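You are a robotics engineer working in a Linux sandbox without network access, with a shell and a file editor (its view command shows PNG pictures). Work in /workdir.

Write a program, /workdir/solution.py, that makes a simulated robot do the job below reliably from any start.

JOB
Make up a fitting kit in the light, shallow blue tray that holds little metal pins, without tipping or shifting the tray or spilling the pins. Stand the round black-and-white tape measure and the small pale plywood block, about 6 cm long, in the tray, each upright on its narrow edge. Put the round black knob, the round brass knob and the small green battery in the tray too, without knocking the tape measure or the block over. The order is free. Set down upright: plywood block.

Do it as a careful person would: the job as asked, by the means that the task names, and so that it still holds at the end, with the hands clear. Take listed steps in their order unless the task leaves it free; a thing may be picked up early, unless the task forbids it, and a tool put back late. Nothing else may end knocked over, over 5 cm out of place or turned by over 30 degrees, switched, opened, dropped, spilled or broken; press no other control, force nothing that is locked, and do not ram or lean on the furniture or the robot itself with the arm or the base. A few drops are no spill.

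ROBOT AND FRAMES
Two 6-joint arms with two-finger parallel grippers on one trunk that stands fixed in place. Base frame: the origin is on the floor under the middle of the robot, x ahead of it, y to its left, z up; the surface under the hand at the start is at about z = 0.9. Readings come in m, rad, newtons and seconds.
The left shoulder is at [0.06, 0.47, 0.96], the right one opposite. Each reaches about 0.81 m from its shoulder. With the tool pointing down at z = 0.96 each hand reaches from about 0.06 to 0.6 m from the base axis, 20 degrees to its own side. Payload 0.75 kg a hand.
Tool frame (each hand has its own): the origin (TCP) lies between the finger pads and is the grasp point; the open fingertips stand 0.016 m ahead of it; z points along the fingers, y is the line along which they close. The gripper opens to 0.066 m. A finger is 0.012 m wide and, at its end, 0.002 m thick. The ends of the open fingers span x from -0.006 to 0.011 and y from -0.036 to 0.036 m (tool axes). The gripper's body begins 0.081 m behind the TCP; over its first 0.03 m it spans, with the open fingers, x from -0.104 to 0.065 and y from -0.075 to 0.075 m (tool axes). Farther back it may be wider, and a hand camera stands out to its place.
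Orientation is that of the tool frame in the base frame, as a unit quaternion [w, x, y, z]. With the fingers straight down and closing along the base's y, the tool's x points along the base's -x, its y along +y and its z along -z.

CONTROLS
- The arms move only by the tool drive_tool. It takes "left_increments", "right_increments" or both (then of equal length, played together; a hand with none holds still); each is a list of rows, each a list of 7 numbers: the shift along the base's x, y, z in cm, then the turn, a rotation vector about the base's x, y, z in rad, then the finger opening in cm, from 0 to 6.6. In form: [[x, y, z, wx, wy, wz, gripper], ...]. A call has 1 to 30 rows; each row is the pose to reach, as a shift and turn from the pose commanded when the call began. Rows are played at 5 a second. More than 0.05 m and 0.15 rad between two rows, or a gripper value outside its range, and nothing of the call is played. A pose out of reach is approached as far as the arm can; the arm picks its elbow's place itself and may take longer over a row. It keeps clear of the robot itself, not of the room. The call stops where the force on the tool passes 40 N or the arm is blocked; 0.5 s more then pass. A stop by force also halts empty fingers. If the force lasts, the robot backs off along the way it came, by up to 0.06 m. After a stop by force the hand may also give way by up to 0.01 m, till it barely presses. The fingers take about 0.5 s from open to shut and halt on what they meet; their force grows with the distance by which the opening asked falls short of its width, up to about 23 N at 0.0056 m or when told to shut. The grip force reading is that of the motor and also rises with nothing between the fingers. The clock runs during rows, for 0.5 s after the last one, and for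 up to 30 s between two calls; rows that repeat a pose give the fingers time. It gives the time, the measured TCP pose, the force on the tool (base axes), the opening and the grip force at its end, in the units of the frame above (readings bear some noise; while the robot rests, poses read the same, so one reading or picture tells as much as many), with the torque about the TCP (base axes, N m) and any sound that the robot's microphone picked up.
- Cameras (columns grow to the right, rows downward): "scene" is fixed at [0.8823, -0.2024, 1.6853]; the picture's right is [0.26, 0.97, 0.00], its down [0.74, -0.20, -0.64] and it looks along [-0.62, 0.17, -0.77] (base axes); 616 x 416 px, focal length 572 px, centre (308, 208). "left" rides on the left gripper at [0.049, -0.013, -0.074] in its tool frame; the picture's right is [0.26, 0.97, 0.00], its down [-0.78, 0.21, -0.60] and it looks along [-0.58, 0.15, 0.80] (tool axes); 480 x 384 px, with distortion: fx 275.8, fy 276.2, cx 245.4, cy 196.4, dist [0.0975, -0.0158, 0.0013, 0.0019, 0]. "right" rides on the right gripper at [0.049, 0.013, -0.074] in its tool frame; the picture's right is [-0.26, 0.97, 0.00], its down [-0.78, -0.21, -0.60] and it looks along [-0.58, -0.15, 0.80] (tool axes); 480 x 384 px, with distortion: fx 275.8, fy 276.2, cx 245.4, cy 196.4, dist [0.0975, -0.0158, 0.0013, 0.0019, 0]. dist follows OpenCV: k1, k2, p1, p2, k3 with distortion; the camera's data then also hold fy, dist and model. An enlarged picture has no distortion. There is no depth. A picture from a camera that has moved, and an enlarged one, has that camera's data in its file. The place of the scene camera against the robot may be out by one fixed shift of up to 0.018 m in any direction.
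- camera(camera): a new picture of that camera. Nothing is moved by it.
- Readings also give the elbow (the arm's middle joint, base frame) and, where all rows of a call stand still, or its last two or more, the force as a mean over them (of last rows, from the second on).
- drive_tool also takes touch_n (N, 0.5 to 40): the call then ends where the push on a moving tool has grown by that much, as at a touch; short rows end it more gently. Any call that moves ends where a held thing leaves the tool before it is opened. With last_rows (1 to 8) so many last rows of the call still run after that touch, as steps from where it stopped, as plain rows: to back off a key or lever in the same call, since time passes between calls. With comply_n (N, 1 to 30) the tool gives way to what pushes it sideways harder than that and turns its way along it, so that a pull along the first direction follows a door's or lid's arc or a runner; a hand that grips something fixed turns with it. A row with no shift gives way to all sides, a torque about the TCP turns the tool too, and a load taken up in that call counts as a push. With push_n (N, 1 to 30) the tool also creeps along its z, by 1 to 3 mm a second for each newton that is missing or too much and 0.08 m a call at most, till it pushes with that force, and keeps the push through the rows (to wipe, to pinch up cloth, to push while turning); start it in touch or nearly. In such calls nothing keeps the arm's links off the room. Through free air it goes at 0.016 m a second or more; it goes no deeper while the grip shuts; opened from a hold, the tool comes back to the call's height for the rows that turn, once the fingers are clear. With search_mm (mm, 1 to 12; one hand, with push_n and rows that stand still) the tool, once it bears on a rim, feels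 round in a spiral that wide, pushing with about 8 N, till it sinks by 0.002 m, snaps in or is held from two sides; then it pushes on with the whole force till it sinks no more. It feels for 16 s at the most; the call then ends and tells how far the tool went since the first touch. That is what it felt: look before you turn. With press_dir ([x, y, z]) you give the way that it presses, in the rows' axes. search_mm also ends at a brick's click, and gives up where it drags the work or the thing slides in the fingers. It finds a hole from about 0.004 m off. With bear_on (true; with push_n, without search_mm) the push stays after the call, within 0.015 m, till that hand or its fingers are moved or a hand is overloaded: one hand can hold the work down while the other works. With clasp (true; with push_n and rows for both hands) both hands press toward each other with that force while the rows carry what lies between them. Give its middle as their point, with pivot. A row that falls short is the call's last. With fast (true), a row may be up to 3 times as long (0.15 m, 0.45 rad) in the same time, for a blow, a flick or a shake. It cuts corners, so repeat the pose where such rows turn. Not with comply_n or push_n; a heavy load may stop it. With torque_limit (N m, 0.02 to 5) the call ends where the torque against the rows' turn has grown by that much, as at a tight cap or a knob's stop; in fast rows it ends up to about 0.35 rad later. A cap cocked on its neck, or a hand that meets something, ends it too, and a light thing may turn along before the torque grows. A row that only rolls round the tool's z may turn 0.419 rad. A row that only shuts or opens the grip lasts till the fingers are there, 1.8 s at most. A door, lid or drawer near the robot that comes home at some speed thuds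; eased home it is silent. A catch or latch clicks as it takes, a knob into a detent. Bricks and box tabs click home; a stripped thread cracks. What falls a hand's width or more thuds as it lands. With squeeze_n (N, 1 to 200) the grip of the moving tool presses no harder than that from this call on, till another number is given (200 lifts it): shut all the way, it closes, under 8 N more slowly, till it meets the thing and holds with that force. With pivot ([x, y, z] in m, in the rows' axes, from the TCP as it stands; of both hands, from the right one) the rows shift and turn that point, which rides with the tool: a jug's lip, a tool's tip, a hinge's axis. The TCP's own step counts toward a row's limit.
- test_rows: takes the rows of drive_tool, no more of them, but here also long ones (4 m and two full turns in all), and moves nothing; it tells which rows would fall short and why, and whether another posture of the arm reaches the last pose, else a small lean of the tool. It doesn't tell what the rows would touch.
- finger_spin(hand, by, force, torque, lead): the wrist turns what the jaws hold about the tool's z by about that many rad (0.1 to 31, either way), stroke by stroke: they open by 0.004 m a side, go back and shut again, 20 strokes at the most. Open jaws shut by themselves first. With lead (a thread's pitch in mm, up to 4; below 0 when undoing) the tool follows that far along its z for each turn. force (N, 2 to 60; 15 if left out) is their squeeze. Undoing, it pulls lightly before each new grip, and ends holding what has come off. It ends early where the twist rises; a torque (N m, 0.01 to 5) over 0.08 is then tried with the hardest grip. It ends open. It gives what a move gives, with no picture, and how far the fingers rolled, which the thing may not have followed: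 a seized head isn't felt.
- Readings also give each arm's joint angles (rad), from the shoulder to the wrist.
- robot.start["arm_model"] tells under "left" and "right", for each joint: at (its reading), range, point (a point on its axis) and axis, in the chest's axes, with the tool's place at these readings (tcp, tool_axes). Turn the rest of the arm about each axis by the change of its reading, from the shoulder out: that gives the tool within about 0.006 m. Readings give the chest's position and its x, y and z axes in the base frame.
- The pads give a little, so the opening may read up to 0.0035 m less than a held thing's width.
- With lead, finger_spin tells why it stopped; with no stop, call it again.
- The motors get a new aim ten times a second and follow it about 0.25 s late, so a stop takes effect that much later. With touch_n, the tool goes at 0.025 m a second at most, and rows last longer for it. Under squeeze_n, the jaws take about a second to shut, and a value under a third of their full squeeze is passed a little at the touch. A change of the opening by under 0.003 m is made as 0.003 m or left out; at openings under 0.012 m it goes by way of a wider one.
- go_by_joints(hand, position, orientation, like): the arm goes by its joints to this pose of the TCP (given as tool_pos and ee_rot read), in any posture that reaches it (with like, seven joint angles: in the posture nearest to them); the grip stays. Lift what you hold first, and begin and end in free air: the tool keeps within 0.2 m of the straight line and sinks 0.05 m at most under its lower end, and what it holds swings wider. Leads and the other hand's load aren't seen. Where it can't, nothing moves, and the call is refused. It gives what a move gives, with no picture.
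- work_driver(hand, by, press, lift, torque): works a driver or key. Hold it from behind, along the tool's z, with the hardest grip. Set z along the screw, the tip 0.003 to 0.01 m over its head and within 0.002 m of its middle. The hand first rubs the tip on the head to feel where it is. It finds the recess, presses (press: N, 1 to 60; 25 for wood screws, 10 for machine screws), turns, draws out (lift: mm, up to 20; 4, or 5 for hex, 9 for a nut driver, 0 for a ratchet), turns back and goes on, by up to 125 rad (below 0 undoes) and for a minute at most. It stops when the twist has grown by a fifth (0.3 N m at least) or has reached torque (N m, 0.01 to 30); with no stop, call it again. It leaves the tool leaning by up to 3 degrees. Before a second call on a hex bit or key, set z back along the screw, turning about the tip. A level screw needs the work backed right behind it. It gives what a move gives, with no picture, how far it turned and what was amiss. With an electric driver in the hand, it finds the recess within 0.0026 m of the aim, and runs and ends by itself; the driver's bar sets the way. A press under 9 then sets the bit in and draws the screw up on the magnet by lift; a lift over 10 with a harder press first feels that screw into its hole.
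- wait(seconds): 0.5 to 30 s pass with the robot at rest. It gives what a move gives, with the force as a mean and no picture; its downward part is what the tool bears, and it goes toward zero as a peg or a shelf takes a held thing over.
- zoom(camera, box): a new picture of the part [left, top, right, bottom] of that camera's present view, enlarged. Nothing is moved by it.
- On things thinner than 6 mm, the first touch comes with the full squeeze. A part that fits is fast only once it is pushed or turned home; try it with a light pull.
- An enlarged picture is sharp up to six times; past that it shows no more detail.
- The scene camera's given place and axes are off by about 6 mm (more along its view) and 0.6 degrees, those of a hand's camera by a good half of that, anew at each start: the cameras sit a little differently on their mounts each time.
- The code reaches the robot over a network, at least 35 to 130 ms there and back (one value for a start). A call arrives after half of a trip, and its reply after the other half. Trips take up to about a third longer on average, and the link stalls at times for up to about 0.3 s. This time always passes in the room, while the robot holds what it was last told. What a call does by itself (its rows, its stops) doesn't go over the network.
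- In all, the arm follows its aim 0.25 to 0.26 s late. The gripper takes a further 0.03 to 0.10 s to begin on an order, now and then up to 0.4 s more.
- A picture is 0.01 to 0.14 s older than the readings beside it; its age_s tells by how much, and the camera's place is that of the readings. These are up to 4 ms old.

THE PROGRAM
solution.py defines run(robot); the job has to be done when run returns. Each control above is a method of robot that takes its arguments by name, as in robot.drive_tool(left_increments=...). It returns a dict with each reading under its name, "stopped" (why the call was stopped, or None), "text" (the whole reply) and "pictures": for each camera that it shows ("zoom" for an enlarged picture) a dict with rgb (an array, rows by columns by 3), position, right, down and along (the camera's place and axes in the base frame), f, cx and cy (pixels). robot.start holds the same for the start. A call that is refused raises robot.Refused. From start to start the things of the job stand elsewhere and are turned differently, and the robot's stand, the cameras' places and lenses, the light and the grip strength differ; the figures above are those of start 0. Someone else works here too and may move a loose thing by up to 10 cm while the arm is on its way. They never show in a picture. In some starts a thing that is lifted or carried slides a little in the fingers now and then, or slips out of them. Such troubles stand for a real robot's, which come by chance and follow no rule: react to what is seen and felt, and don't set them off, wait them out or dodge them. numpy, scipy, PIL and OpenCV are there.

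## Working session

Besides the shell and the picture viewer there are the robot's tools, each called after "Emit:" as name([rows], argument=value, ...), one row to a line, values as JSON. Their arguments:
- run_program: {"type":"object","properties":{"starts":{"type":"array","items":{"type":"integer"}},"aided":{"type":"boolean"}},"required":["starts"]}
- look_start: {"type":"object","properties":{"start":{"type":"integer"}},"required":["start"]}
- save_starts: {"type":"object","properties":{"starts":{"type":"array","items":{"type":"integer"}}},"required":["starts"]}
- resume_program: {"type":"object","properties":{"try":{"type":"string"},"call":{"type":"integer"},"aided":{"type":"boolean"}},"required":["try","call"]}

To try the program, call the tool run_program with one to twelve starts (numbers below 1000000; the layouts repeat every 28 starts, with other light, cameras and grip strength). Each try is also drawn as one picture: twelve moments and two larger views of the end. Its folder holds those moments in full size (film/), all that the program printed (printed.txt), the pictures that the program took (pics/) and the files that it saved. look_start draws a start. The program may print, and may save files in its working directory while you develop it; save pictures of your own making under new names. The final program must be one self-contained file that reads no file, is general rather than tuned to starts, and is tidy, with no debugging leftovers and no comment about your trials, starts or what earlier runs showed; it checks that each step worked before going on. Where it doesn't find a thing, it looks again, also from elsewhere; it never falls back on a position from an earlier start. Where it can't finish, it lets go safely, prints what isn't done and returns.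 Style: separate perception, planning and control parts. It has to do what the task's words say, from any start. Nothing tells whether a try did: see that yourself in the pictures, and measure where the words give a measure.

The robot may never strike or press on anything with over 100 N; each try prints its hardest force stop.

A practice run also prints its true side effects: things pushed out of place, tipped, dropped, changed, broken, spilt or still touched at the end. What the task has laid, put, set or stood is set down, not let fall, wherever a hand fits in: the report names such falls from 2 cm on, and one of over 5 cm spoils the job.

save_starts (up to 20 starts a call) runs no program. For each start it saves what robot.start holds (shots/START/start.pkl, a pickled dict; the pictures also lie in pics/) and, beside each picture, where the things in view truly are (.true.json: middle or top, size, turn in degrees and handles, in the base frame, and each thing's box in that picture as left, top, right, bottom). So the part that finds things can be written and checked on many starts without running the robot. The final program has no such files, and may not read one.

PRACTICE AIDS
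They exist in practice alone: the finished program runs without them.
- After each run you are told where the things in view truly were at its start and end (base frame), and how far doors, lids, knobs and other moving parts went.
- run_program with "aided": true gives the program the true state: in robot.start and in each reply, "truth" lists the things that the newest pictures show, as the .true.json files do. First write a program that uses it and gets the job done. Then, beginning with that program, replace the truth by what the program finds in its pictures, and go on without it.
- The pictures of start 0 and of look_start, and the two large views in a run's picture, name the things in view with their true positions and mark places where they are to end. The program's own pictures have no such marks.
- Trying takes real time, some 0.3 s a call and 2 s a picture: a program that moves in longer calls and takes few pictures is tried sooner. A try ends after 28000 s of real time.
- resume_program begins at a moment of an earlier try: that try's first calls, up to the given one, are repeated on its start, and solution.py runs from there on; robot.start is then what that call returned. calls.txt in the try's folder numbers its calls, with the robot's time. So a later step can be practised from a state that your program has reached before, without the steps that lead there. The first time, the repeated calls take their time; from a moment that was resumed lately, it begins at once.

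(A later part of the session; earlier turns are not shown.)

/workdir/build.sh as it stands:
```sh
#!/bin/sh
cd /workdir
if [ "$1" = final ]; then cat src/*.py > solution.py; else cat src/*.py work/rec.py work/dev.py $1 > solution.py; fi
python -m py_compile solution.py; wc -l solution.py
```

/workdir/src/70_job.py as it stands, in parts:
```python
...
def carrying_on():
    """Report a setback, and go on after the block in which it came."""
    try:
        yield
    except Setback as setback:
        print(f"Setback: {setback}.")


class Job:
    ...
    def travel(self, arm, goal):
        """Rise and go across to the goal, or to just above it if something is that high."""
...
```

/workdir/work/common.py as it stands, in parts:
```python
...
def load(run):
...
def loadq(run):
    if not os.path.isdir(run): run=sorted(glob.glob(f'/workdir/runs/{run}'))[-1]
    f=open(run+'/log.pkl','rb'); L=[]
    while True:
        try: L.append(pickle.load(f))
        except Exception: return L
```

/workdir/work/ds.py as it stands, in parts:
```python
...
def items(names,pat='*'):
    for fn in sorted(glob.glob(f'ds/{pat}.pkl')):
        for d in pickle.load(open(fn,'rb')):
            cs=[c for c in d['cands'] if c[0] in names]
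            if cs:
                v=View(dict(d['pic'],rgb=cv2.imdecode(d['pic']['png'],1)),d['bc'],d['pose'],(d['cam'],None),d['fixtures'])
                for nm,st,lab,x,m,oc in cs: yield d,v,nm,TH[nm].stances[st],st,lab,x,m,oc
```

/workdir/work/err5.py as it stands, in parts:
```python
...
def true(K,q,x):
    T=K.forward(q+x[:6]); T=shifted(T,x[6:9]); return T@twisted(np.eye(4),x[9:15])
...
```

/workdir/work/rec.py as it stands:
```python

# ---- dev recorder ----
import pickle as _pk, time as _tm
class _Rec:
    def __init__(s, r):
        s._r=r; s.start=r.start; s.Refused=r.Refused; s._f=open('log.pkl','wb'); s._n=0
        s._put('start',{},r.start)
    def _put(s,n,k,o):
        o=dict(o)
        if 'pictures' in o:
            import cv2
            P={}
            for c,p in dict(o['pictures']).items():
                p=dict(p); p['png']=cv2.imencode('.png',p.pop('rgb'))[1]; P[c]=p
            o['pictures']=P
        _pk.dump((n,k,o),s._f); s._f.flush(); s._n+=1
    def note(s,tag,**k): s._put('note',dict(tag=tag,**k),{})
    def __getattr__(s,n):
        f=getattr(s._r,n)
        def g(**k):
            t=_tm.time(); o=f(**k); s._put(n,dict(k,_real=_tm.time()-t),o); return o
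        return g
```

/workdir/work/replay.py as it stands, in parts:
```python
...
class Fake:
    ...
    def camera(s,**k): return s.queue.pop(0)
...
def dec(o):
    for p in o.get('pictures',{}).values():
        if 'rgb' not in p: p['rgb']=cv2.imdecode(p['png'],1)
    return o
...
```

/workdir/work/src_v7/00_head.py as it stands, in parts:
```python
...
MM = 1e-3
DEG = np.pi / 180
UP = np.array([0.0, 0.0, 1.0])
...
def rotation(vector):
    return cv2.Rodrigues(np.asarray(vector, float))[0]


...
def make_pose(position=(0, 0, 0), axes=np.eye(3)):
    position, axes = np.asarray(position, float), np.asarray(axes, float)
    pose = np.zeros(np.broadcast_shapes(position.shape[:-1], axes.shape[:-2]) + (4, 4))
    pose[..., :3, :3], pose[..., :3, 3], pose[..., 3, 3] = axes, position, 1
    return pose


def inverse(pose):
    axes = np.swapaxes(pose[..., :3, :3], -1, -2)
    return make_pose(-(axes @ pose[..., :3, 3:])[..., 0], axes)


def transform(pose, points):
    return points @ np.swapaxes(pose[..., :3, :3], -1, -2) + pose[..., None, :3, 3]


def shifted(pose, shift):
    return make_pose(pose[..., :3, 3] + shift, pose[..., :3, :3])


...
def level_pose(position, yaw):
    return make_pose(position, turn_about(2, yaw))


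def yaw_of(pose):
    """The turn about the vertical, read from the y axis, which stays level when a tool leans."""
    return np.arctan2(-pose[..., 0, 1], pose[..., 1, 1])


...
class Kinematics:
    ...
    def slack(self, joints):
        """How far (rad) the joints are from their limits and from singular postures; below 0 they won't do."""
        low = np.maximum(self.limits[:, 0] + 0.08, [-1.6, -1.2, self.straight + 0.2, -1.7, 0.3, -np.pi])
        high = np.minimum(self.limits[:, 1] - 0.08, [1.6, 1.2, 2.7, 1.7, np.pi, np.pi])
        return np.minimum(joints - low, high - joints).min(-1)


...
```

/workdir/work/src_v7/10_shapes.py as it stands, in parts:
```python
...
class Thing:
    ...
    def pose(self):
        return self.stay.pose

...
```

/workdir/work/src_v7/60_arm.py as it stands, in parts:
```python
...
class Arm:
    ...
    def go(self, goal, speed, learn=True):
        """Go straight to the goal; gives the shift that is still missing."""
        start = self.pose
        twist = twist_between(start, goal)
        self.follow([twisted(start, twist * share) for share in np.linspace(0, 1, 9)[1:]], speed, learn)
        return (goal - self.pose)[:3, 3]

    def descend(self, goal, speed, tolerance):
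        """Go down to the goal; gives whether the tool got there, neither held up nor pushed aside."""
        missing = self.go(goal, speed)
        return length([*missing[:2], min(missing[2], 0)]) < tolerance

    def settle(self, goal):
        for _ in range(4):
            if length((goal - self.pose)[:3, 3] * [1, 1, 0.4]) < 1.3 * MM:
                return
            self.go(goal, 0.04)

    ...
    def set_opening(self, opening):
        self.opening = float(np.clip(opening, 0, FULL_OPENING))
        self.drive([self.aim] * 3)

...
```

Emit:
run_program(starts=[324,312,144,212], aided=true)

```text
start 324: the program ran to its end; ended at 578 s after 398 calls; force stops 0; side effects: none; picture: runs/024_start324/film.png
truly, at the start (base frame, m): tape measure middle [0.583, -0.267, 0.933], turned 91.0 degrees; hardware tray top [0.52, 0.048, 0.903], turned -108.0 degrees; plywood sample middle [0.544, 0.238, 0.925], turned -27.0 degrees; fresh battery middle [0.567, 0.355, 0.908], turned -125.0 degrees; hardware tray middle [0.52, 0.048, 0.917], turned -106.0 degrees; black knob middle [0.519, -0.232, 0.916], turned 89.0 degrees; cabinet knob middle [0.416, -0.237, 0.916], turned -113.0 degrees; shelf pin middle [0.47, 0.034, 0.906], turned -90.0 degrees; shelf pin middle [0.481, 0.067, 0.906], turned -92.0 degrees; shelf pin middle [0.459, 0.001, 0.906], turned -80.0 degrees; shelf pin middle [0.492, 0.1, 0.906], turned -113.0 degrees; shelf pin middle [0.503, 0.132, 0.906], turned -131.0 degrees; shelf pin middle [0.497, 0.025, 0.906], turned -83.0 degrees; shelf pin middle [0.508, 0.058, 0.906], turned -82.0 degrees; shelf pin middle [0.486, -0.007, 0.906], turned -107.0 degrees; shelf pin middle [0.518, 0.091, 0.906], turned -134.0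 degrees
truly, at the end (base frame, m): tape measure middle [0.532, -0.004, 0.937], turned 69.0 degrees; hardware tray top [0.52, 0.048, 0.903], turned -108.0 degrees; plywood sample middle [0.549, 0.051, 0.929], turned -113.0 degrees; fresh battery middle [0.512, 0.104, 0.917], turned 163.0 degrees; hardware tray middle [0.52, 0.048, 0.917], turned -106.0 degrees; black knob middle [0.476, -0.02, 0.917], turned 149.0 degrees; cabinet knob middle [0.572, 0.092, 0.92], turned -145.0 degrees; face frame rail middle [0.56, -0.675, 0.909], turned -90.0 degrees; face frame rail middle [0.56, -0.75, 0.909], turned -90.0 degrees
truly, parts that move: wood screw slides from 0 (shut) to 14 (open) mm: 0 at the start, 0 to 0 on the way, 0 at the end
The kit is complete.
real 1101 cpu 85

start 312: the program ran to its end; ended at 645 s after 464 calls; force stops 0; side effects: none; picture: runs/024_start312/film.png
truly, at the start (base frame, m): tape measure middle [0.405, -0.233, 0.933], turned 134.0 degrees; hardware tray top [0.562, 0.093, 0.903], turned 98.0 degrees; plywood sample middle [0.436, 0.289, 0.925], turned 18.0 degrees; fresh battery middle [0.383, 0.422, 0.908], turned 154.0 degrees; hardware tray middle [0.562, 0.093, 0.917], turned 100.0 degrees; black knob middle [0.402, -0.158, 0.916], turned 179.0 degrees; cabinet knob middle [0.525, -0.084, 0.916], turned 56.0 degrees; shelf pin middle [0.568, 0.158, 0.906], turned 100.0 degrees; shelf pin middle [0.559, 0.017, 0.906], turned 96.0 degrees; shelf pin middle [0.573, 0.124, 0.906], turned 124.0 degrees; shelf pin middle [0.555, 0.051, 0.906], turned 95.0 degrees; wood screw middle [0.593, -0.17, 0.927], slid to 0.0 (shut 0.0, open 0.014); shelf pin middle [0.578, 0.089, 0.906], turned 124.0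 degrees; shelf pin middle [0.596, 0.162, 0.906], turned 126.0 degrees; shelf pin middle [0.587, 0.021, 0.906], turned 97.0 degrees; shelf pin middle [0.601, 0.127, 0.906], turned 116.0 degrees
truly, at the end (base frame, m): tape measure middle [0.532, 0.136, 0.937], turned -89.0 degrees; hardware tray top [0.564, 0.093, 0.903], turned 98.0 degrees; plywood sample middle [0.536, 0.06, 0.929], turned 2.0 degrees; fresh battery middle [0.585, 0.093, 0.917], turned 158.0 degrees; hardware tray middle [0.564, 0.093, 0.917], turned 100.0 degrees; black knob middle [0.598, 0.046, 0.92], turned -171.0 degrees; cabinet knob middle [0.586, 0.149, 0.92], turned 70.0 degrees; face frame rail middle [0.46, -0.625, 0.909], turned -90.0 degrees; face frame rail middle [0.46, -0.7, 0.909], turned -90.0 degrees; small drawer front middle [0.4, 0.79, 0.909], turned 180.0 degrees; bored cabinet door middle [0.64, 0.4, 0.909], turned -90.0 degrees
truly, parts that move: wood screw slides from 0 (shut) to 14 (open) mm: 0 at the start, 0 to 0 on the way, 0 at the end
Setback: the battery met something on its way down.
The kit is complete.
real 1202 cpu 94

start 144: the program ran to its end; ended at 611 s after 409 calls; force stops 0; side effects: tape measure tipped; tape measure was dropped, not set down; tape measure was let fall 7 cm into its place; picture: runs/024_start144/film.png
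truly, at the start (base frame, m): tape measure middle [0.405, -0.233, 0.933], turned 134.0 degrees; hardware tray top [0.562, 0.093, 0.903], turned 98.0 degrees; plywood sample middle [0.436, 0.289, 0.925], turned 18.0 degrees; fresh battery middle [0.383, 0.422, 0.908], turned 154.0 degrees; hardware tray middle [0.562, 0.093, 0.917], turned 100.0 degrees; black knob middle [0.402, -0.158, 0.916], turned 179.0 degrees; cabinet knob middle [0.525, -0.084, 0.916], turned 56.0 degrees; shelf pin middle [0.568, 0.158, 0.906], turned 100.0 degrees; shelf pin middle [0.573, 0.124, 0.906], turned 124.0 degrees; shelf pin middle [0.555, 0.051, 0.906], turned 95.0 degrees; shelf pin middle [0.578, 0.089, 0.906], turned 124.0 degrees; shelf pin middle [0.596, 0.162, 0.906], turned 126.0 degrees; shelf pin middle [0.559, 0.017, 0.906], turned 96.0 degrees; wood screw middle [0.593, -0.17, 0.927], slid to 0.0 (shut 0.0, open 0.014); shelf pin middle [0.601, 0.127, 0.906], turned 116.0 degrees; shelf pin middle [0.582, 0.055, 0.906], turned 72.0 degrees
truly, at the end (base frame, m): tape measure middle [0.381, -0.146, 0.916], turned -172.0 degrees; hardware tray top [0.564, 0.092, 0.903], turned 98.0 degrees; plywood sample middle [0.539, 0.057, 0.929], turned 2.0 degrees; fresh battery middle [0.584, 0.091, 0.917], turned 166.0 degrees; hardware tray middle [0.564, 0.092, 0.917], turned 100.0 degrees; black knob middle [0.598, 0.043, 0.92], turned -149.0 degrees; cabinet knob middle [0.587, 0.147, 0.92], turned 123.0 degrees; face frame rail middle [0.46, -0.625, 0.909], turned -90.0 degrees; face frame rail middle [0.46, -0.7, 0.909], turned -90.0 degrees; small drawer front middle [0.4, 0.79, 0.909], turned 180.0 degrees; bored cabinet door middle [0.64, 0.4, 0.909], turned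 -90.0 degrees
truly, parts that move: wood screw slides from 0 (shut) to 14 (open) mm: 0 at the start, 0 to 0 on the way, 0 at the end
Setback: the black knob slipped out of the fingers.
Setback: the tape measure slipped out of the fingers.
Not done: tape measure.
real 1107 cpu 114

start 212: the program ran to its end; ended at 652 s after 452 calls; force stops 0; side effects: none; picture: runs/024_start212/film.png
truly, at the start (base frame, m): tape measure middle [0.583, -0.267, 0.933], turned 91.0 degrees; hardware tray top [0.52, 0.048, 0.903], turned -108.0 degrees; plywood sample middle [0.544, 0.238, 0.925], turned -27.0 degrees; fresh battery middle [0.567, 0.355, 0.908], turned -125.0 degrees; hardware tray middle [0.52, 0.048, 0.917], turned -106.0 degrees; black knob middle [0.519, -0.232, 0.916], turned 89.0 degrees; cabinet knob middle [0.416, -0.237, 0.916], turned -113.0 degrees; shelf pin middle [0.47, 0.034, 0.906], turned -90.0 degrees; shelf pin middle [0.481, 0.067, 0.906], turned -92.0 degrees; shelf pin middle [0.459, 0.001, 0.906], turned -80.0 degrees; shelf pin middle [0.492, 0.1, 0.906], turned -113.0 degrees; shelf pin middle [0.503, 0.132, 0.906], turned -131.0 degrees; shelf pin middle [0.497, 0.025, 0.906], turned -83.0 degrees; shelf pin middle [0.508, 0.058, 0.906], turned -82.0 degrees; shelf pin middle [0.486, -0.007, 0.906], turned -107.0 degrees; shelf pin middle [0.518, 0.091, 0.906], turned -134.0 degrees
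truly, at the end (base frame, m): tape measure middle [0.517, -0.009, 0.937], turned -106.0 degrees; hardware tray top [0.52, 0.049, 0.903], turned -108.0 degrees; plywood sample middle [0.544, 0.034, 0.929], turned -133.0 degrees; fresh battery middle [0.514, 0.1, 0.917], turned 163.0 degrees; hardware tray middle [0.52, 0.049, 0.917], turned -106.0 degrees; black knob middle [0.473, -0.013, 0.917], turned 158.0 degrees; cabinet knob middle [0.564, 0.073, 0.92], turned -127.0 degrees; face frame rail middle [0.56, -0.675, 0.909], turned -90.0 degrees; face frame rail middle [0.56, -0.75, 0.909], turned -90.0 degrees
truly, parts that move: wood screw slides from 0 (shut) to 14 (open) mm: 0 at the start, 0 to 0 on the way, 0 at the end
The kit is complete.
real 1202 cpu 99
```

```bash
cd /workdir && ./build.sh final && cd work && cat > r8.py <<'E'
from replay import *
L=loadq('../runs/024_start144'); n=-1; on=False
for name,k,o in L:
    n+=name!='note'
    if name=='note' and k['tag']=='transfer':
        print(n,'transfer',k['name'],k['hand'],k['into'],'grip',k['grip'][:3,3]*1000,'z',k['grip'][:3,2]*100,'->',k['target'][:2,3]*1000); on=k['name']=='tape measure'; h=k['hand']
    if on and name=='drive_tool': print(n,'t %.1f'%o['time_s'],len(k.get(h+'_increments',[])),np.array(o[h+'_tool_pos'])*1000,'w %.1f'%(o[h+'_width']*1000),o[h+'_gripper_force'],o['stopped'])
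    if on and name=='note' and k['tag']=='load': print('   load',inverse(k['load'])[:3,3]*1000)
    if on and name in('zoom','camera'):
        t=[t for t in o.get('truth',[]) if t['name']=='tape measure']
        if t and t[0]['centre']!=globals().get('last'): last=t[0]['centre']; print('   true',last)
E
python r8.py; grep -n "def tape_shape" -A22 ../src/10_shapes.py; grep -n "def kit_things" -A25 ../src/10_shapes.py; grep -n "RIM_HEIGHT\|PIN_HEIGHT" ../src/00_head.py ../src/10_shapes.py | head -4
```

```text
1977 solution.py
59 transfer black knob left True grip [-2.5  0.  31.5] z [ 70.7   0.  -70.7] -> [599.2  44.4]
93 transfer black knob left True grip [-3.   0.  31.3] z [ 76.6   0.  -64.3] -> [598.5  44.6]
150 transfer brass knob right False grip [-0.3  0.  25. ] z [ 42.3   0.  -90.6] -> [356.4  25.6]
203 transfer brass knob left True grip [-1.4  0.  24.8] z [ 57.4   0.  -81.9] -> [586.6 149.7]
258 transfer battery left True grip [-0.8  0.  20.4] z [ 50.    0.  -86.6] -> [582.3  92. ]
313 transfer plywood block left True grip [ 2.5 -0.  42. ] z [-70.7   0.  -70.7] -> [536.4  59.4]
365 transfer tape measure right False grip [-3.5  0.  50.8] z [  -0.    0. -100.] -> [372.7 -77.1]
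366 t 550.2 18 [ 398.2 -229.4 1010.4] w 65.7 0.0 None
   true [0.405, -0.233, 0.933]
374 t 553.4 6 [ 403.2 -229.6 1003.3] w 65.7 0.1 None
377 t 555.1 3 [ 402.7 -229.5 1003.2] w 52.5 0.2 None
378 t 557.1 7 [ 402.7 -231.   993.3] w 52.5 0.0 None
379 t 559.5 9 [ 403.3 -231.2  961. ] w 52.5 0.0 None
380 t 561.7 8 [ 403.7 -232.1  951.4] w 52.5 0.0 None
381 t 563.1 3 [ 403.9 -231.9  951.4] w 31.7 29.6 None
382 t 565.9 11 [ 401.9 -231.8 1000.5] w 31.7 30.3 None
   true [0.404, -0.233, 0.982]
   true [0.404, -0.233, 0.983]
   load [-4.   0.2 50.3]
385 t 568.5 6 [ 402.1 -230.9 1008.5] w 31.7 29.6 None
386 t 572.0 30 [ 387.3 -171.4 1011.4] w 0.0 23.4 stopped in row 13 (right hand): the held thing left the tool; the commanded pose is now the measured one
387 t 573.0 2 [ 386.9 -172.6 1011.6] w 0.0 23.9 None
388 t 574.4 3 [ 386.8 -172.2 1011.9] w 43.6 0.2 None
389 t 576.6 8 [ 386.9 -172.4 1037.3] w 43.6 0.1 None
390 t 581.0 19 [ 306.9 -594.7 1122. ] w 43.6 0.0 None
391 t 582.4 3 [ 307.2 -594.4 1122. ] w 66.0 0.0 None
   true [0.381, -0.146, 0.916]
398 t 588.3 20 [ 410.7 -168.5 1051.4] w 66.0 0.1 None
405 t 610.1 20 [ 306.  -594.  1120.3] w 66.0 0.0 None
169:def tape_shape():
170-    arc = np.linspace(0, 180, 15) * DEG
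171-    case = [[x, side * y, z] for inset, y in ((0, 13.2), (1.4, 15.7)) for side in (-1, 1)
172-            for x, z in [*zip((35.3 - inset) * np.cos(arc) - 0.7, 32.8 + (35.4 - inset) * np.sin(arc)),
173-                         (35.6 - inset, 2 + inset), (33.6 - inset, inset), (inset - 36, 3.7 + inset), (inset - 32.3, inset)]]
174-    discs = [lathed([(26.8, side * 12), (26.8, side * 18.5), (26, side * 19.2)])[:, [0, 2, 1]] + [-2, 0, 35.6] for side in (-1, 1)]
175-    button = lathed([(9.5, -3), (9, 2.5), (5, 5)], 10) @ turn_about(1, 36 * DEG).T + [20.5, 0, 61.5]
176-    hook = grid([33, 37], [-9, 9], [0, 8])
177-    return Shape([Part(case, "black"), *(Part(disc, "white") for disc in discs), Part(button, None), Part(hook, None)], (-1, 0, 44), 1)
178-
179-
180-def finger_pair(opening):
181-    """Both fingers, in the tool's frame."""
182-    blade = np.array([[x, y, 16.25] for x in (-1.5, 8.4) for y in (0, 1.8)] + [[x, y, -45] for x in (-23.1, 20.85) for y in (6, 28.3)])
183-    knuckle = np.array([[x, y, z] for y in (-3, 24) for x, z in ((17, -21), (28, -30), (32, -45), (30, -80), (-17, -80), (-13, -45))])
184-    return Shape([Part((corners + [0, opening / 2 / MM, 0]) * [1, side, 1], colour)
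185-                  for side in (-1, 1) for corners, colour in ((blade, "black"), (knuckle, None))])
186-
187-
188-def hand_body(hand):
189-    """The finger rail, the wrist, the hand camera and the housing opposite it, in the tool's frame."""
190-    camera_y = -14 if hand == "left" else 14
191-    boxes = [([-35, 35], [-75, 75], [-111, -81]), ([-35, 35], [-35, 35], [-230, -81]),
226:def kit_things():
227-    tape, block, battery = tape_shape(), block_shape(), battery_shape()
228-    knobs = [(colour, knob_shape(colour), mass) for colour, mass in (("brass", 0.06), ("black", 0.03))]
229-    return [Thing("tape measure", [tape, tape.tipped(0, 90, 1), tape.tipped(0, -90, 1), tape.tipped(1, -90, 1)], 0.18, must_stand=True),
230-            Thing("plywood block", [block, block.tipped(0, 90, 2), block.tipped(1, 90, 2)], 0.03, must_stand=True),
231-            Thing("battery", [battery, battery.tipped(0, 90, 2), battery.tipped(1, 90, 2)], 0.045),
232-            *(Thing(f"{colour} knob", [knob, knob.tipped(1, 70.5, 1), knob.tipped(1, 180, ROUND)], mass) for colour, knob, mass in knobs)]
../src/10_shapes.py:9:RIM_HEIGHT = 35 * MM
../src/10_shapes.py:11:PIN_HEIGHT = 5 * MM
../src/10_shapes.py:149:    return Shape([Part(grid(xs, ys, [0, RIM_HEIGHT / MM]), "blue") for side in (-1, 1)
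```

```bash
cd /workdir && cat work/topple.py; echo ----; sed -n 55,135p src/10_shapes.py; python - <<'E'
import json,glob
for t in json.load(open(sorted(glob.glob('shots/*/pics/*scene.true.json'))[0])):
    if isinstance(t,dict) and t.get('name')=='tape measure': print(t)
E
```

```text
_run2=run
def run(robot):
    c=[t['centre'] for t in robot.start['truth'] if t['name']=='hardware tray' and 'centre' in t][0]
    near=lambda *ps:any(abs(c[0]-x)+abs(c[1]-y)<.002 for x,y in ps)
    name=None if near((.544,-.032),(.52,.084),(.435,.091)) else 'tape measure' if near((.456,.005)) else 'plywood block'
    over=near((.39,.019),(.449,.001))
    state={'done':False}; place=getattr(Job.place,'_o',Job.place)
    def place2(self,tr):
        if tr.thing.name==name and not state['done']:
            state['done']=True; arm=self.arms[tr.grip.hand]
            if over: self.travel(arm,self.landing(arm,tr))
            ax=(arm.pose@arm.load_pose)[:3,0]
            goals=[twisted(arm.pose,np.r_[0,0,0 if over else -.015,s*ax*(38 if name[0]=='t' else 25)*DEG]) for s in (1,-1)]
            arm.go(max(goals,key=lambda g:self.survey.slack(arm.hand,g)-g[2,2]),.08)
            print('toppling',name,'over the tray' if over else '')
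            arm.set_opening(.066); arm.set_opening(0)
        place(self,tr)
    place2._o=place; Job.place=place2
    _run2(robot)
----
        self.hold = np.array(hold_mm) * MM  # where the pads belong
        self.symmetry = symmetry  # at how many turns about the vertical it looks the same
        self.like_turns = level_pose((0, 0, 0), np.arange(symmetry) * 2 * np.pi / symmetry)
        self.upright = upright  # the frame of its upright stance within this one
        self.corners = np.vstack([part.corners for part in parts])
        self.low, self.high = self.corners.min(0), self.corners.max(0)
        self.middle = (self.low + self.high) / 2
        self.radius = length(self.corners - self.middle).max()

    def tipped(self, axis, degrees, symmetry):
        axes = turn_about(axis, degrees * DEG)
        corners = self.corners @ axes.T
        pose = make_pose(-corners.min(0) - np.ptp(corners, axis=0) * [0.5, 0.5, 0], axes)
        return Shape([part.moved(pose) for part in self.parts], transform(pose, self.hold[None])[0] / MM, symmetry, pose)

    def flat_distance(self, points):
        """How far points (in its frame) are outside the shape as seen from above; inside it is negative."""
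        rounding = self.high[0] if self.symmetry == ROUND else 1 * MM
        x, y = (np.abs(points[..., axis]) - (self.high[axis] - rounding) for axis in (0, 1))
        return np.sqrt(np.maximum(x, 0) ** 2 + np.maximum(y, 0) ** 2) + np.minimum(np.maximum(x, y), 0) - rounding

    def ground_plan(self, below=np.inf):
        """Points on the ground that cover what there is of the shape under the given height."""
        corners = self.corners[self.corners[:, 2] < below]
        low, high = corners.min(0), corners.max(0)
        points = grid(*(np.linspace(low[axis], high[axis], 2 + int((high - low)[axis] / (9 * MM))) for axis in (0, 1)), [0.0])
        if self.symmetry == ROUND:
            points *= np.abs(points).max(1, keepdims=True) / np.maximum(length(points)[:, None], 1e-9)
        return points

    def entry(self, eye, points, grow=0.0):
        result = np.full(len(points), np.inf)
        rays = (points - eye) / length(points - eye)[:, None]
        near = length(np.cross(rays, self.middle - eye)) < self.radius + 2 * abs(grow)
        if near.any():
            result[near] = np.min([part.entry(eye, points[near], grow) for part in self.parts], axis=0)
        return result

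    def patches(self, eye):
        """Points within the main part that no part of another colour hides from the eye."""
        main = self.parts[0]
        middle = main.corners.mean(0)
        points = np.vstack([middle + (main.corners - middle) * scale for scale in (0.5, 0.7, 0.88)])
        for part in self.parts[1:]:
            if part.colour != main.colour:
                points = points[part.entry(eye, points) > 1]
        return points

    def outline(self, eye, spacing):
        """Points, tangents and colours along the edges that show from the eye (in the shape's frame)."""
        pieces = []
        for part in self.parts:
            if part.colour is None:
                continue
            starts, ends = part.edges(eye)
            lengths = length(ends - starts)
            marks = np.concatenate([[0], np.cumsum(lengths)])
            along = np.arange(spacing / 2, marks[-1], spacing)
            edge = np.searchsorted(marks, along) - 1
            tangents = (ends - starts)[edge] / lengths[edge, None]
            points = starts[edge] + tangents * (along - marks[edge])[:, None]
            shows = part.entry(eye, points, -0.05 * MM) > 0.999
            for other in self.parts:
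                if other is not part:
                    entry = other.entry(eye, points, -0.2 * MM)
                    shows &= np.isinf(entry) if other.colour in (part.colour, None) else entry > 1
                    if part.colour == "white" and other.colour == "black":
                        shows &= np.isfinite(entry)
            pieces.append((points[shows], tangents[shows], np.full(shows.sum(), part.colour)))
        return [np.concatenate(column) for column in zip(*pieces)]


def rounded_rectangle(half_x, half_y, radius, z, steps=4):
    angles = (np.arange(4)[:, None] + np.linspace(0, 1, steps)).ravel() * np.pi / 2
    quadrants = np.repeat([[1, 1], [-1, 1], [-1, -1], [1, -1]], steps, axis=0)
    flat = quadrants * [half_x - radius, half_y - radius] + radius * np.c_[np.cos(angles), np.sin(angles)]
    return np.c_[flat, np.full(len(flat), z)]


def lathed(profile, steps=24):
    angles = np.arange(steps) * 2 * np.pi / steps
```

```bash
cd /workdir/work && python - <<'E'
from replay import *
from PIL import Image
L=loadq('../runs/024_start144')
print([t for t in L[0][2]['truth'] if t['name']=='tape measure'])
P=[(i,o) for i,(n,k,o) in enumerate(L) if n in('zoom','camera') and any(t['name']=='tape measure' for t in o.get('truth',[]))]
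print([t for t in P[-1][1]['truth'] if t['name']=='tape measure'])
for n,k,o in L[-75:]:
    if n=='note' and k['tag']=='search': e=k['est']; print('search',k['name'],k['ok'],e and (e[0],e[1][:3,3]*1000,round(yaw_of(e[1])/DEG)))
ims=[cv2.resize(list(dec(o)['pictures'].values())[0]['rgb'],(300,210)) for i,o in P[-16:-4]]
Image.fromarray(np.vstack([np.hstack(ims[k:k+4]) for k in (0,4,8)])).save('a.png')
E
```

```text
[{'name': 'tape measure', 'centre': [0.405, -0.233, 0.933], 'size': [0.072, 0.032, 0.067], 'yaw': 134.0, 'tilt': 1, 'foot_top_z': [0.9, 0.967]}]
[{'name': 'tape measure', 'centre': [0.381, -0.146, 0.916], 'size': [0.072, 0.032, 0.067], 'yaw': -172.0, 'tilt': 90, 'foot_top_z': [0.9, 0.932]}]
search tape measure True (1, array([ 377.5, -145.6,  896.1]), -173)
```

View /workdir/work/a.png

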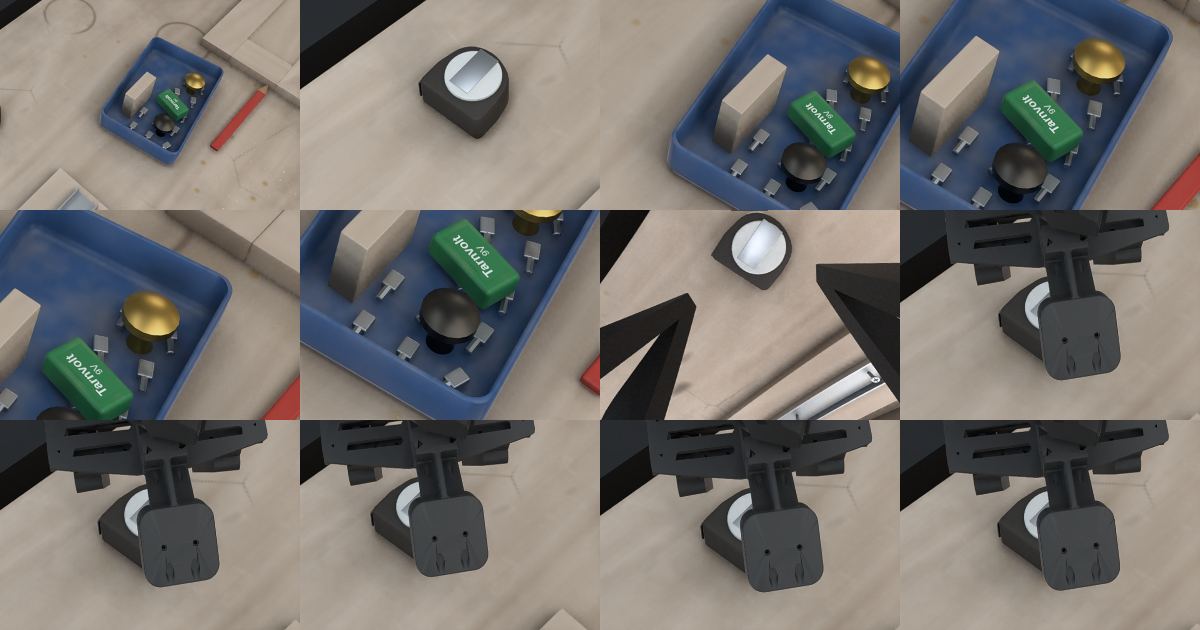

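```bash
cd /workdir/work && python - <<'E'
from replay import *
L=loadq('../runs/024_start144'); k=[k for n,k,o in L if n=='note' and k['tag']=='track'][-1]
def plain(x):
    if isinstance(x,dict): return {a:plain(b) for a,b in x.items()}
    if isinstance(x,(list,tuple)): return [plain(a) for a in x]
    return x.tolist() if hasattr(x,'tolist') else x
open('res144.py','w').write(f'''
_AM={plain(L[0][2]['arm_model'])!r}
_ERR={plain(k['errors'])!r}
_MT={plain(k['mounts'])!r}
def resumed(robot):
    st=dict(robot.start); st['arm_model']=_AM; st['pictures']={{c:robot.camera(camera=c)['pictures'][c] for c in ('scene','left','right')}}
    class W:
        start=st
        def __getattr__(s,n): return getattr(robot,n)
    job=Job(W()); job.survey.errors=np.array(_ERR); job.survey.mounts={{h:np.array(m) for h,m in _MT.items()}}
    return job
''')
print(k['est']['tape measure'])
E
cat res144.py > nip1.py; cat >> nip1.py <<'E'
def run(robot):
    job=resumed(robot); arm=job.arms['right']; tape=job.lookout.things[0]; sh=tape.stances[1]
    def tr(tag):
        T=[t for c in ('right','scene') for t in robot.camera(camera=c)['truth'] if t['name']=='tape measure']
        print(tag,'w %.1f'%(arm.width*1000),(arm.pose[:3,3]*1000).round(),T and (T[0]['centre'],T[0]['yaw'],T[0]['tilt'])); return T and T[0]
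    t=tr('start')
    U=level_pose([*t['centre'][:2],.9],t['yaw']*DEG)@sh.upright
    top=U[:3,2]; point=U[:3,3]+top*.054; point[2]=.920
    best=None
    for flip in (1,-1):
        z=-(top+UP)/2**.5; y=flip*U[:3,0]; x=np.cross(y,z); R=np.c_[x,y,z]
        corner=np.array([8.4 if x[2]>0 else -1.5,0,16.25])*MM
        P=make_pose(point-R@corner,R); s=job.survey.slack('right',P); print('slack',flip,s,x[2])
        if best is None or s>best[0]: best=s,P
    P=best[1]
    if best[0]<0:
        for lean in (30,20,10,0):
            for flip in (1,-1):
                z=-(top*np.sin(lean*DEG)+UP*np.cos(lean*DEG)); y=flip*U[:3,0]; x=np.cross(y,z); R=np.c_[x,y,z]
                corner=np.array([8.4 if x@top<0 else -1.5,0,16.25])*MM
                Q=make_pose(point-[0,0,.005]-R@corner,R); s=job.survey.slack('right',Q); print(lean,flip,s)
                if best[0]<0 and s>best[0]: best=s,Q
        P=best[1]
    job.travel(arm,shifted(P,.07*UP)); arm.go(shifted(P,.025*UP),.05); arm.settle(shifted(P,.02*UP)); print(arm.descend(P,.02,.006)); tr('down')
    arm.set_opening(0); tr('closed')
    for h in (.01,.03,.05,.07):
        with carrying_on(): arm.go(shifted(P,h*UP),.03)
        tr('lift %g'%h)
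    robot.wait(seconds=8); arm.set_opening(0); tr('waited')
E
cd .. && ./build.sh work/nip1.py; tail -5 runs/024_start144/calls.txt
```

```text
(0, array([[-0.9,  0.3,  0. ,  0.4],
       [-0.3, -0.9,  0. , -0.2],
       [ 0. ,  0. ,  1. ,  0.9],
       [ 0. ,  0. ,  0. ,  1. ]]), False)
2065 solution.py
405 610.1 s drive_tool
406 610.2 s zoom
407 610.5 s zoom
408 610.8 s zoom
409 611.1 s camera
```

Emit:
resume_program(try="024_start144", call=405, aided=true)

```text
start 144: the program crashed; ended at 611 s after 5 calls; force stops 0; side effects: tape measure tipped; tape measure was dropped, not set down; tape measure was let fall 7 cm into its place; picture: runs/025_start144/film.png
truly, at the start (base frame, m): tape measure middle [0.405, -0.233, 0.933], turned 134.0 degrees; hardware tray top [0.562, 0.093, 0.903], turned 98.0 degrees; plywood sample middle [0.436, 0.289, 0.925], turned 18.0 degrees; fresh battery middle [0.383, 0.422, 0.908], turned 154.0 degrees; hardware tray middle [0.562, 0.093, 0.917], turned 100.0 degrees; black knob middle [0.402, -0.158, 0.916], turned 179.0 degrees; cabinet knob middle [0.525, -0.084, 0.916], turned 56.0 degrees; shelf pin middle [0.568, 0.158, 0.906], turned 100.0 degrees; shelf pin middle [0.573, 0.124, 0.906], turned 124.0 degrees; shelf pin middle [0.555, 0.051, 0.906], turned 95.0 degrees; shelf pin middle [0.578, 0.089, 0.906], turned 124.0 degrees; shelf pin middle [0.596, 0.162, 0.906], turned 126.0 degrees; shelf pin middle [0.559, 0.017, 0.906], turned 96.0 degrees; wood screw middle [0.593, -0.17, 0.927], slid to 0.0 (shut 0.0, open 0.014); shelf pin middle [0.601, 0.127, 0.906], turned 116.0 degrees; shelf pin middle [0.582, 0.055, 0.906], turned 72.0 degrees
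truly, at the end (base frame, m): tape measure middle [0.381, -0.146, 0.916], turned -172.0 degrees; hardware tray top [0.564, 0.092, 0.903], turned 98.0 degrees; plywood sample middle [0.539, 0.057, 0.929], turned 2.0 degrees; fresh battery middle [0.584, 0.091, 0.917], turned 166.0 degrees; hardware tray middle [0.564, 0.092, 0.917], turned 100.0 degrees; black knob middle [0.598, 0.043, 0.92], turned -149.0 degrees; cabinet knob middle [0.587, 0.147, 0.92], turned 123.0 degrees; face frame rail middle [0.46, -0.625, 0.909], turned -90.0 degrees; face frame rail middle [0.46, -0.7, 0.909], turned -90.0 degrees; small drawer front middle [0.4, 0.79, 0.909], turned 180.0 degrees; oak block middle [0.62, 0.79, 0.932], turned -180.0 degrees; bored cabinet door middle [0.64, 0.4, 0.909], turned -90.0 degrees
truly, parts that move: wood screw slides from 0 (shut) to 14 (open) mm: 0 at the start, 0 to 0 on the way, 0 at the end
start w 66.0 [ 299. -599. 1119.] ([0.381, -0.146, 0.916], -172.0, 90)
slack 1 0.04514514515799162 0.7071067811865476
slack -1 0.03754243614915653 -0.7071067811865476
Traceback (most recent call last):
  File "solution.py", line 2060, in run
    job.travel(arm,shifted(P,.07*UP)); arm.go(shifted(P,.025*UP),.05); arm.settle(shifted(P,.02*UP)); print(arm.descend(P,.02,.006)); tr('down')
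    ~~~~~~~~~~^^^^^^^^^^^^^^^^^^^^^^^
  File "solution.py", line 1811, in travel
    raise Setback(f"the {arm.hand} arm has no clear way")
<run_path>.Setback: the right arm has no clear way
```

```bash
cd /workdir && sed -i "s/job.arms\['right'\]/job.arms['left']/; s/slack('right'/slack('left'/g; s/for c in ('right','scene')/for c in ('left','scene')/" work/nip1.py && ./build.sh work/nip1.py
```

```text
2065 solution.py
```

Emit:
resume_program(try="024_start144", call=405, aided=true)

```text
start 144: the program ran to its end; ended at 646 s after 30 calls; force stops 0; side effects: tape measure tipped; tape measure was let fall 4 cm into its place; picture: runs/026_start144/film.png
truly, at the start (base frame, m): tape measure middle [0.405, -0.233, 0.933], turned 134.0 degrees; hardware tray top [0.562, 0.093, 0.903], turned 98.0 degrees; plywood sample middle [0.436, 0.289, 0.925], turned 18.0 degrees; fresh battery middle [0.383, 0.422, 0.908], turned 154.0 degrees; hardware tray middle [0.562, 0.093, 0.917], turned 100.0 degrees; black knob middle [0.402, -0.158, 0.916], turned 179.0 degrees; cabinet knob middle [0.525, -0.084, 0.916], turned 56.0 degrees; shelf pin middle [0.568, 0.158, 0.906], turned 100.0 degrees; shelf pin middle [0.573, 0.124, 0.906], turned 124.0 degrees; shelf pin middle [0.555, 0.051, 0.906], turned 95.0 degrees; shelf pin middle [0.578, 0.089, 0.906], turned 124.0 degrees; shelf pin middle [0.596, 0.162, 0.906], turned 126.0 degrees; shelf pin middle [0.559, 0.017, 0.906], turned 96.0 degrees; wood screw middle [0.593, -0.17, 0.927], slid to 0.0 (shut 0.0, open 0.014); shelf pin middle [0.601, 0.127, 0.906], turned 116.0 degrees; shelf pin middle [0.582, 0.055, 0.906], turned 72.0 degrees
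truly, at the end (base frame, m): tape measure middle [0.392, -0.17, 0.916], turned 167.0 degrees; hardware tray top [0.564, 0.092, 0.903], turned 98.0 degrees; plywood sample middle [0.539, 0.057, 0.929], turned 2.0 degrees; fresh battery middle [0.584, 0.091, 0.917], turned 166.0 degrees; hardware tray middle [0.564, 0.092, 0.917], turned 100.0 degrees; black knob middle [0.598, 0.043, 0.92], turned -149.0 degrees; cabinet knob middle [0.587, 0.147, 0.92], turned 123.0 degrees; wood screw middle [0.593, -0.17, 0.927], slid to 0.0 (shut 0.0, open 0.014); shelf pin middle [0.562, 0.016, 0.906], turned 96.0 degrees; shelf pin middle [0.557, 0.05, 0.906], turned 95.0 degrees; face frame rail middle [0.46, -0.625, 0.909], turned -90.0 degrees; shelf pin middle [0.589, 0.02, 0.906], turned 97.0 degrees; face frame rail middle [0.46, -0.7, 0.909], turned -90.0 degrees; wood screw middle [0.595, -0.29, 0.927], slid to 0.0 (shut 0.0, open 0.014); shelf pin middle [0.617, 0.024, 0.906], turned 76.0 degrees; drawer side middle [0.595, -0.29, 0.913], turned 91.0 degrees
truly, parts that move: wood screw slides from 0 (shut) to 14 (open) mm: 0 at the start, 0 to 0 on the way, 0 at the end
start w 66.0 [ 299.  600. 1119.] ([0.381, -0.146, 0.916], -172.0, 90)
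slack 1 0.35834351050231933 0.7071067811865476
slack -1 0.378432134546755 -0.7071067811865476
True
down w 66.0 [ 377. -114.  932.] ([0.381, -0.146, 0.916], -172.0, 90)
closed w 0.0 [ 376. -114.  932.] ([0.392, -0.17, 0.916], 167.0, 90)
lift 0.01 w 0.0 [ 377. -114.  937.] ([0.392, -0.17, 0.916], 167.0, 90)
lift 0.03 w 0.0 [ 377. -113.  960.] ([0.392, -0.17, 0.916], 167.0, 90)
lift 0.05 w 0.0 [ 377. -115.  979.] ([0.392, -0.17, 0.916], 167.0, 90)
lift 0.07 w 0.0 [ 377. -114.  998.] ([0.392, -0.17, 0.916], 167.0, 90)
waited w 0.0 [ 377. -114.  998.] ([0.392, -0.17, 0.916], 167.0, 90)
```

```bash
cd /workdir/work && cat res144.py > nip2.py; cat >> nip2.py <<'E'
def run(robot):
    job=resumed(robot); arm=job.arms['left']; tape=job.lookout.things[0]; sh=tape.stances[1]
    def tr(tag):
        for c in ('left','scene'):
            T=[t for t in robot.camera(camera=c)['truth'] if t['name']=='tape measure']
            if T: break
        t=T[0]; U=level_pose([*t['centre'][:2],.9],t['yaw']*DEG)@sh.upright
        print(' ',tag,'w %.1f'%(arm.width*1000),'tcp in tape',((inverse(U)@arm.pose)[:3,3]*1000).round(),t['centre'],t['yaw'],t['tilt']); return U
    for lean,sq in ((0,8),(0,200),(45,8),(45,200)):
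        print('lean',lean,'squeeze',sq)
        U=tr('start'); top=U[:3,2]; point=U[:3,3]+top*.060; point[2]=.908 if lean==0 else .916
        C=[]
        for flip in (1,-1):
            z=-(top*np.sin(lean*DEG)+UP*np.cos(lean*DEG)); y=flip*U[:3,0]; x=np.cross(y,z); R=np.c_[x,y,z]
            C.append(make_pose(point-R@np.array([8.4 if x@top<0 else -1.5,0,16.25])*MM,R))
        P=max(C,key=lambda Q:job.survey.slack('left',Q)); print('  slack',job.survey.slack('left',P).round(2))
        with carrying_on():
            job.travel(arm,shifted(P,.06*UP)); arm.go(P,.04); arm.settle(P)
            P=shifted(P,-top*.020); arm.go(P,.02,learn=False); tr('pushed')
            robot.drive_tool(left_increments=[[0,0,0,0,0,0,0]]*8,squeeze_n=sq); arm.set_opening(0); tr('closed')
            if arm.width>.03:
                for h in (.02,.05): arm.go(shifted(P,h*UP),.03); tr('lift %g'%h)
                arm.go(P,.03,learn=False); tr('lowered')
        arm.set_opening(.066); arm.go(shifted(P,top*.02),.03); arm.go(shifted(P,top*.02+.06*UP),.05)
E
cd .. && ./build.sh work/nip2.py
```

```text
2060 solution.py
```

Emit:
resume_program(try="024_start144", call=405, aided=true)

```text
start 144: the program ran to its end; ended at 791 s after 54 calls; force stops 0; side effects: tape measure tipped; tape measure was let fall 4 cm into its place; picture: runs/027_start144/film.png
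truly, at the start (base frame, m): tape measure middle [0.405, -0.233, 0.933], turned 134.0 degrees; hardware tray top [0.562, 0.093, 0.903], turned 98.0 degrees; plywood sample middle [0.436, 0.289, 0.925], turned 18.0 degrees; fresh battery middle [0.383, 0.422, 0.908], turned 154.0 degrees; hardware tray middle [0.562, 0.093, 0.917], turned 100.0 degrees; black knob middle [0.402, -0.158, 0.916], turned 179.0 degrees; cabinet knob middle [0.525, -0.084, 0.916], turned 56.0 degrees; shelf pin middle [0.568, 0.158, 0.906], turned 100.0 degrees; shelf pin middle [0.573, 0.124, 0.906], turned 124.0 degrees; shelf pin middle [0.555, 0.051, 0.906], turned 95.0 degrees; shelf pin middle [0.578, 0.089, 0.906], turned 124.0 degrees; shelf pin middle [0.596, 0.162, 0.906], turned 126.0 degrees; shelf pin middle [0.559, 0.017, 0.906], turned 96.0 degrees; wood screw middle [0.593, -0.17, 0.927], slid to 0.0 (shut 0.0, open 0.014); shelf pin middle [0.601, 0.127, 0.906], turned 116.0 degrees; shelf pin middle [0.582, 0.055, 0.906], turned 72.0 degrees
truly, at the end (base frame, m): tape measure middle [0.381, -0.15, 0.916], turned -174.0 degrees; hardware tray top [0.564, 0.092, 0.903], turned 98.0 degrees; plywood sample middle [0.539, 0.057, 0.929], turned 2.0 degrees; fresh battery middle [0.584, 0.091, 0.917], turned 166.0 degrees; hardware tray middle [0.564, 0.092, 0.917], turned 100.0 degrees; black knob middle [0.598, 0.043, 0.92], turned -149.0 degrees; cabinet knob middle [0.587, 0.147, 0.92], turned 123.0 degrees; wood screw middle [0.593, -0.17, 0.927], slid to 0.0 (shut 0.0, open 0.014); shelf pin middle [0.562, 0.016, 0.906], turned 96.0 degrees; shelf pin middle [0.557, 0.05, 0.906], turned 95.0 degrees; shelf pin middle [0.589, 0.02, 0.906], turned 97.0 degrees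; face frame rail middle [0.46, -0.625, 0.909], turned -90.0 degrees; face frame rail middle [0.46, -0.7, 0.909], turned -90.0 degrees; shelf pin middle [0.617, 0.024, 0.906], turned 76.0 degrees; wood screw middle [0.595, -0.29, 0.927], slid to 0.0 (shut 0.0, open 0.014); drawer side middle [0.595, -0.29, 0.913], turned 91.0 degrees
truly, parts that move: wood screw slides from 0 (shut) to 14 (open) mm: 0 at the start, 0 to 0 on the way, 0 at the end
lean 0 squeeze 8
  start w 66.0 tcp in tape [-23. 200. 785.] [0.381, -0.146, 0.916] -172.0 90
  slack -0.19
Setback: the left arm has no clear way.
lean 0 squeeze 200
  start w 66.0 tcp in tape [ 27.  41. 158.] [0.381, -0.146, 0.916] -172.0 90
  slack -0.19
Setback: the left arm has no clear way.
lean 45 squeeze 8
  start w 66.0 tcp in tape [ 27.  46. 158.] [0.381, -0.146, 0.916] -172.0 90
  slack 0.36
Setback: the left arm has no clear way.
lean 45 squeeze 200
  start w 66.0 tcp in tape [ 1. 64. 94.] [0.381, -0.146, 0.916] -172.0 90
  slack 0.36
  pushed w 66.0 tcp in tape [ 1.  6. 58.] [0.383, -0.15, 0.916] -171.0 90
  closed w 65.0 tcp in tape [ 1.  7. 58.] [0.383, -0.15, 0.916] -171.0 90
  lift 0.02 w 65.0 tcp in tape [ 0. 17. 57.] [0.381, -0.149, 0.924] -171.0 89
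  lift 0.05 w 0.0 tcp in tape [-2. 57. 57.] [0.381, -0.15, 0.916] -174.0 90
  lowered w 0.0 tcp in tape [-2. 31. 52.] [0.381, -0.15, 0.916] -174.0 90
```

```bash
cd /workdir/work && cat res144.py > nip3.py; cat >> nip3.py <<'E'
def run(robot):
    job=resumed(robot); arm=job.arms['left']; tape=job.lookout.things[0]; sh=tape.stances[1]
    def tr(tag):
        for c in ('left','scene'):
            T=[t for t in robot.camera(camera=c)['truth'] if t['name']=='tape measure']
            if T: break
        t=T[0]; U=level_pose([*t['centre'][:2],.9],t['yaw']*DEG)@sh.upright; tr.t=t
        print(' ',tag,'w %.1f'%(arm.width*1000),'in tool',(transform(inverse(arm.pose),np.array([t['centre']]))[0]*1000).round(),t['foot_top_z'][0],t['yaw'],t['tilt']); return U
    for mode,sq in (('lift',200),('lift',10),('tip',200),('tip',10)):
        print(mode,'squeeze',sq)
        U=tr('start'); top=U[:3,2]; point=U[:3,3]+top*.060; point[2]=.916
        if tr.t['tilt']<80: break
        C=[]
        for flip in (1,-1):
            z=-(top+UP)/2**.5; y=flip*U[:3,0]; x=np.cross(y,z); R=np.c_[x,y,z]
            C.append(make_pose(point-R@np.array([8.4 if x@top<0 else -1.5,0,16.25])*MM,R))
        edge=np.append(U[:2,3],.9); ax=np.cross(top,UP)
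        tipped=lambda P,a:make_pose(edge,rotation(ax*a*DEG))@make_pose(-edge)@P
        P=max(C,key=lambda Q:job.survey.slack('left',Q))
        with carrying_on():
            if arm.pose[2,3]>1.05: job.travel(arm,shifted(P,.06*UP))
            arm.go(P,.04); arm.settle(P)
            P=shifted(P,-top*.022); edge=edge-top*.005; arm.go(P,.02,learn=False)
            robot.drive_tool(left_increments=[[0,0,0,0,0,0,0]]*8,squeeze_n=sq); arm.set_opening(0); tr('closed'); P=arm.pose
            if mode=='lift':
                for h in (.01,.02,.03,.045,.06,.06,.06):
                    if arm.width>.03: arm.go(shifted(P,h*UP),.03); tr('lift %g'%h)
            else:
                for a in (15,30,45,60,75,90):
                    Q=tipped(P,a)
                    if job.survey.slack('left',Q)<0: print('  out of reach'); break
                    if arm.width>.03: arm.go(Q,.06); tr('tip %g'%a)
            if arm.width>.03: arm.go(P,.04,learn=False); tr('back')
        arm.set_opening(.066); arm.go(shifted(P,top*.025+.06*UP),.05)
E
cd .. && ./build.sh work/nip3.py
```

```text
2070 solution.py
```

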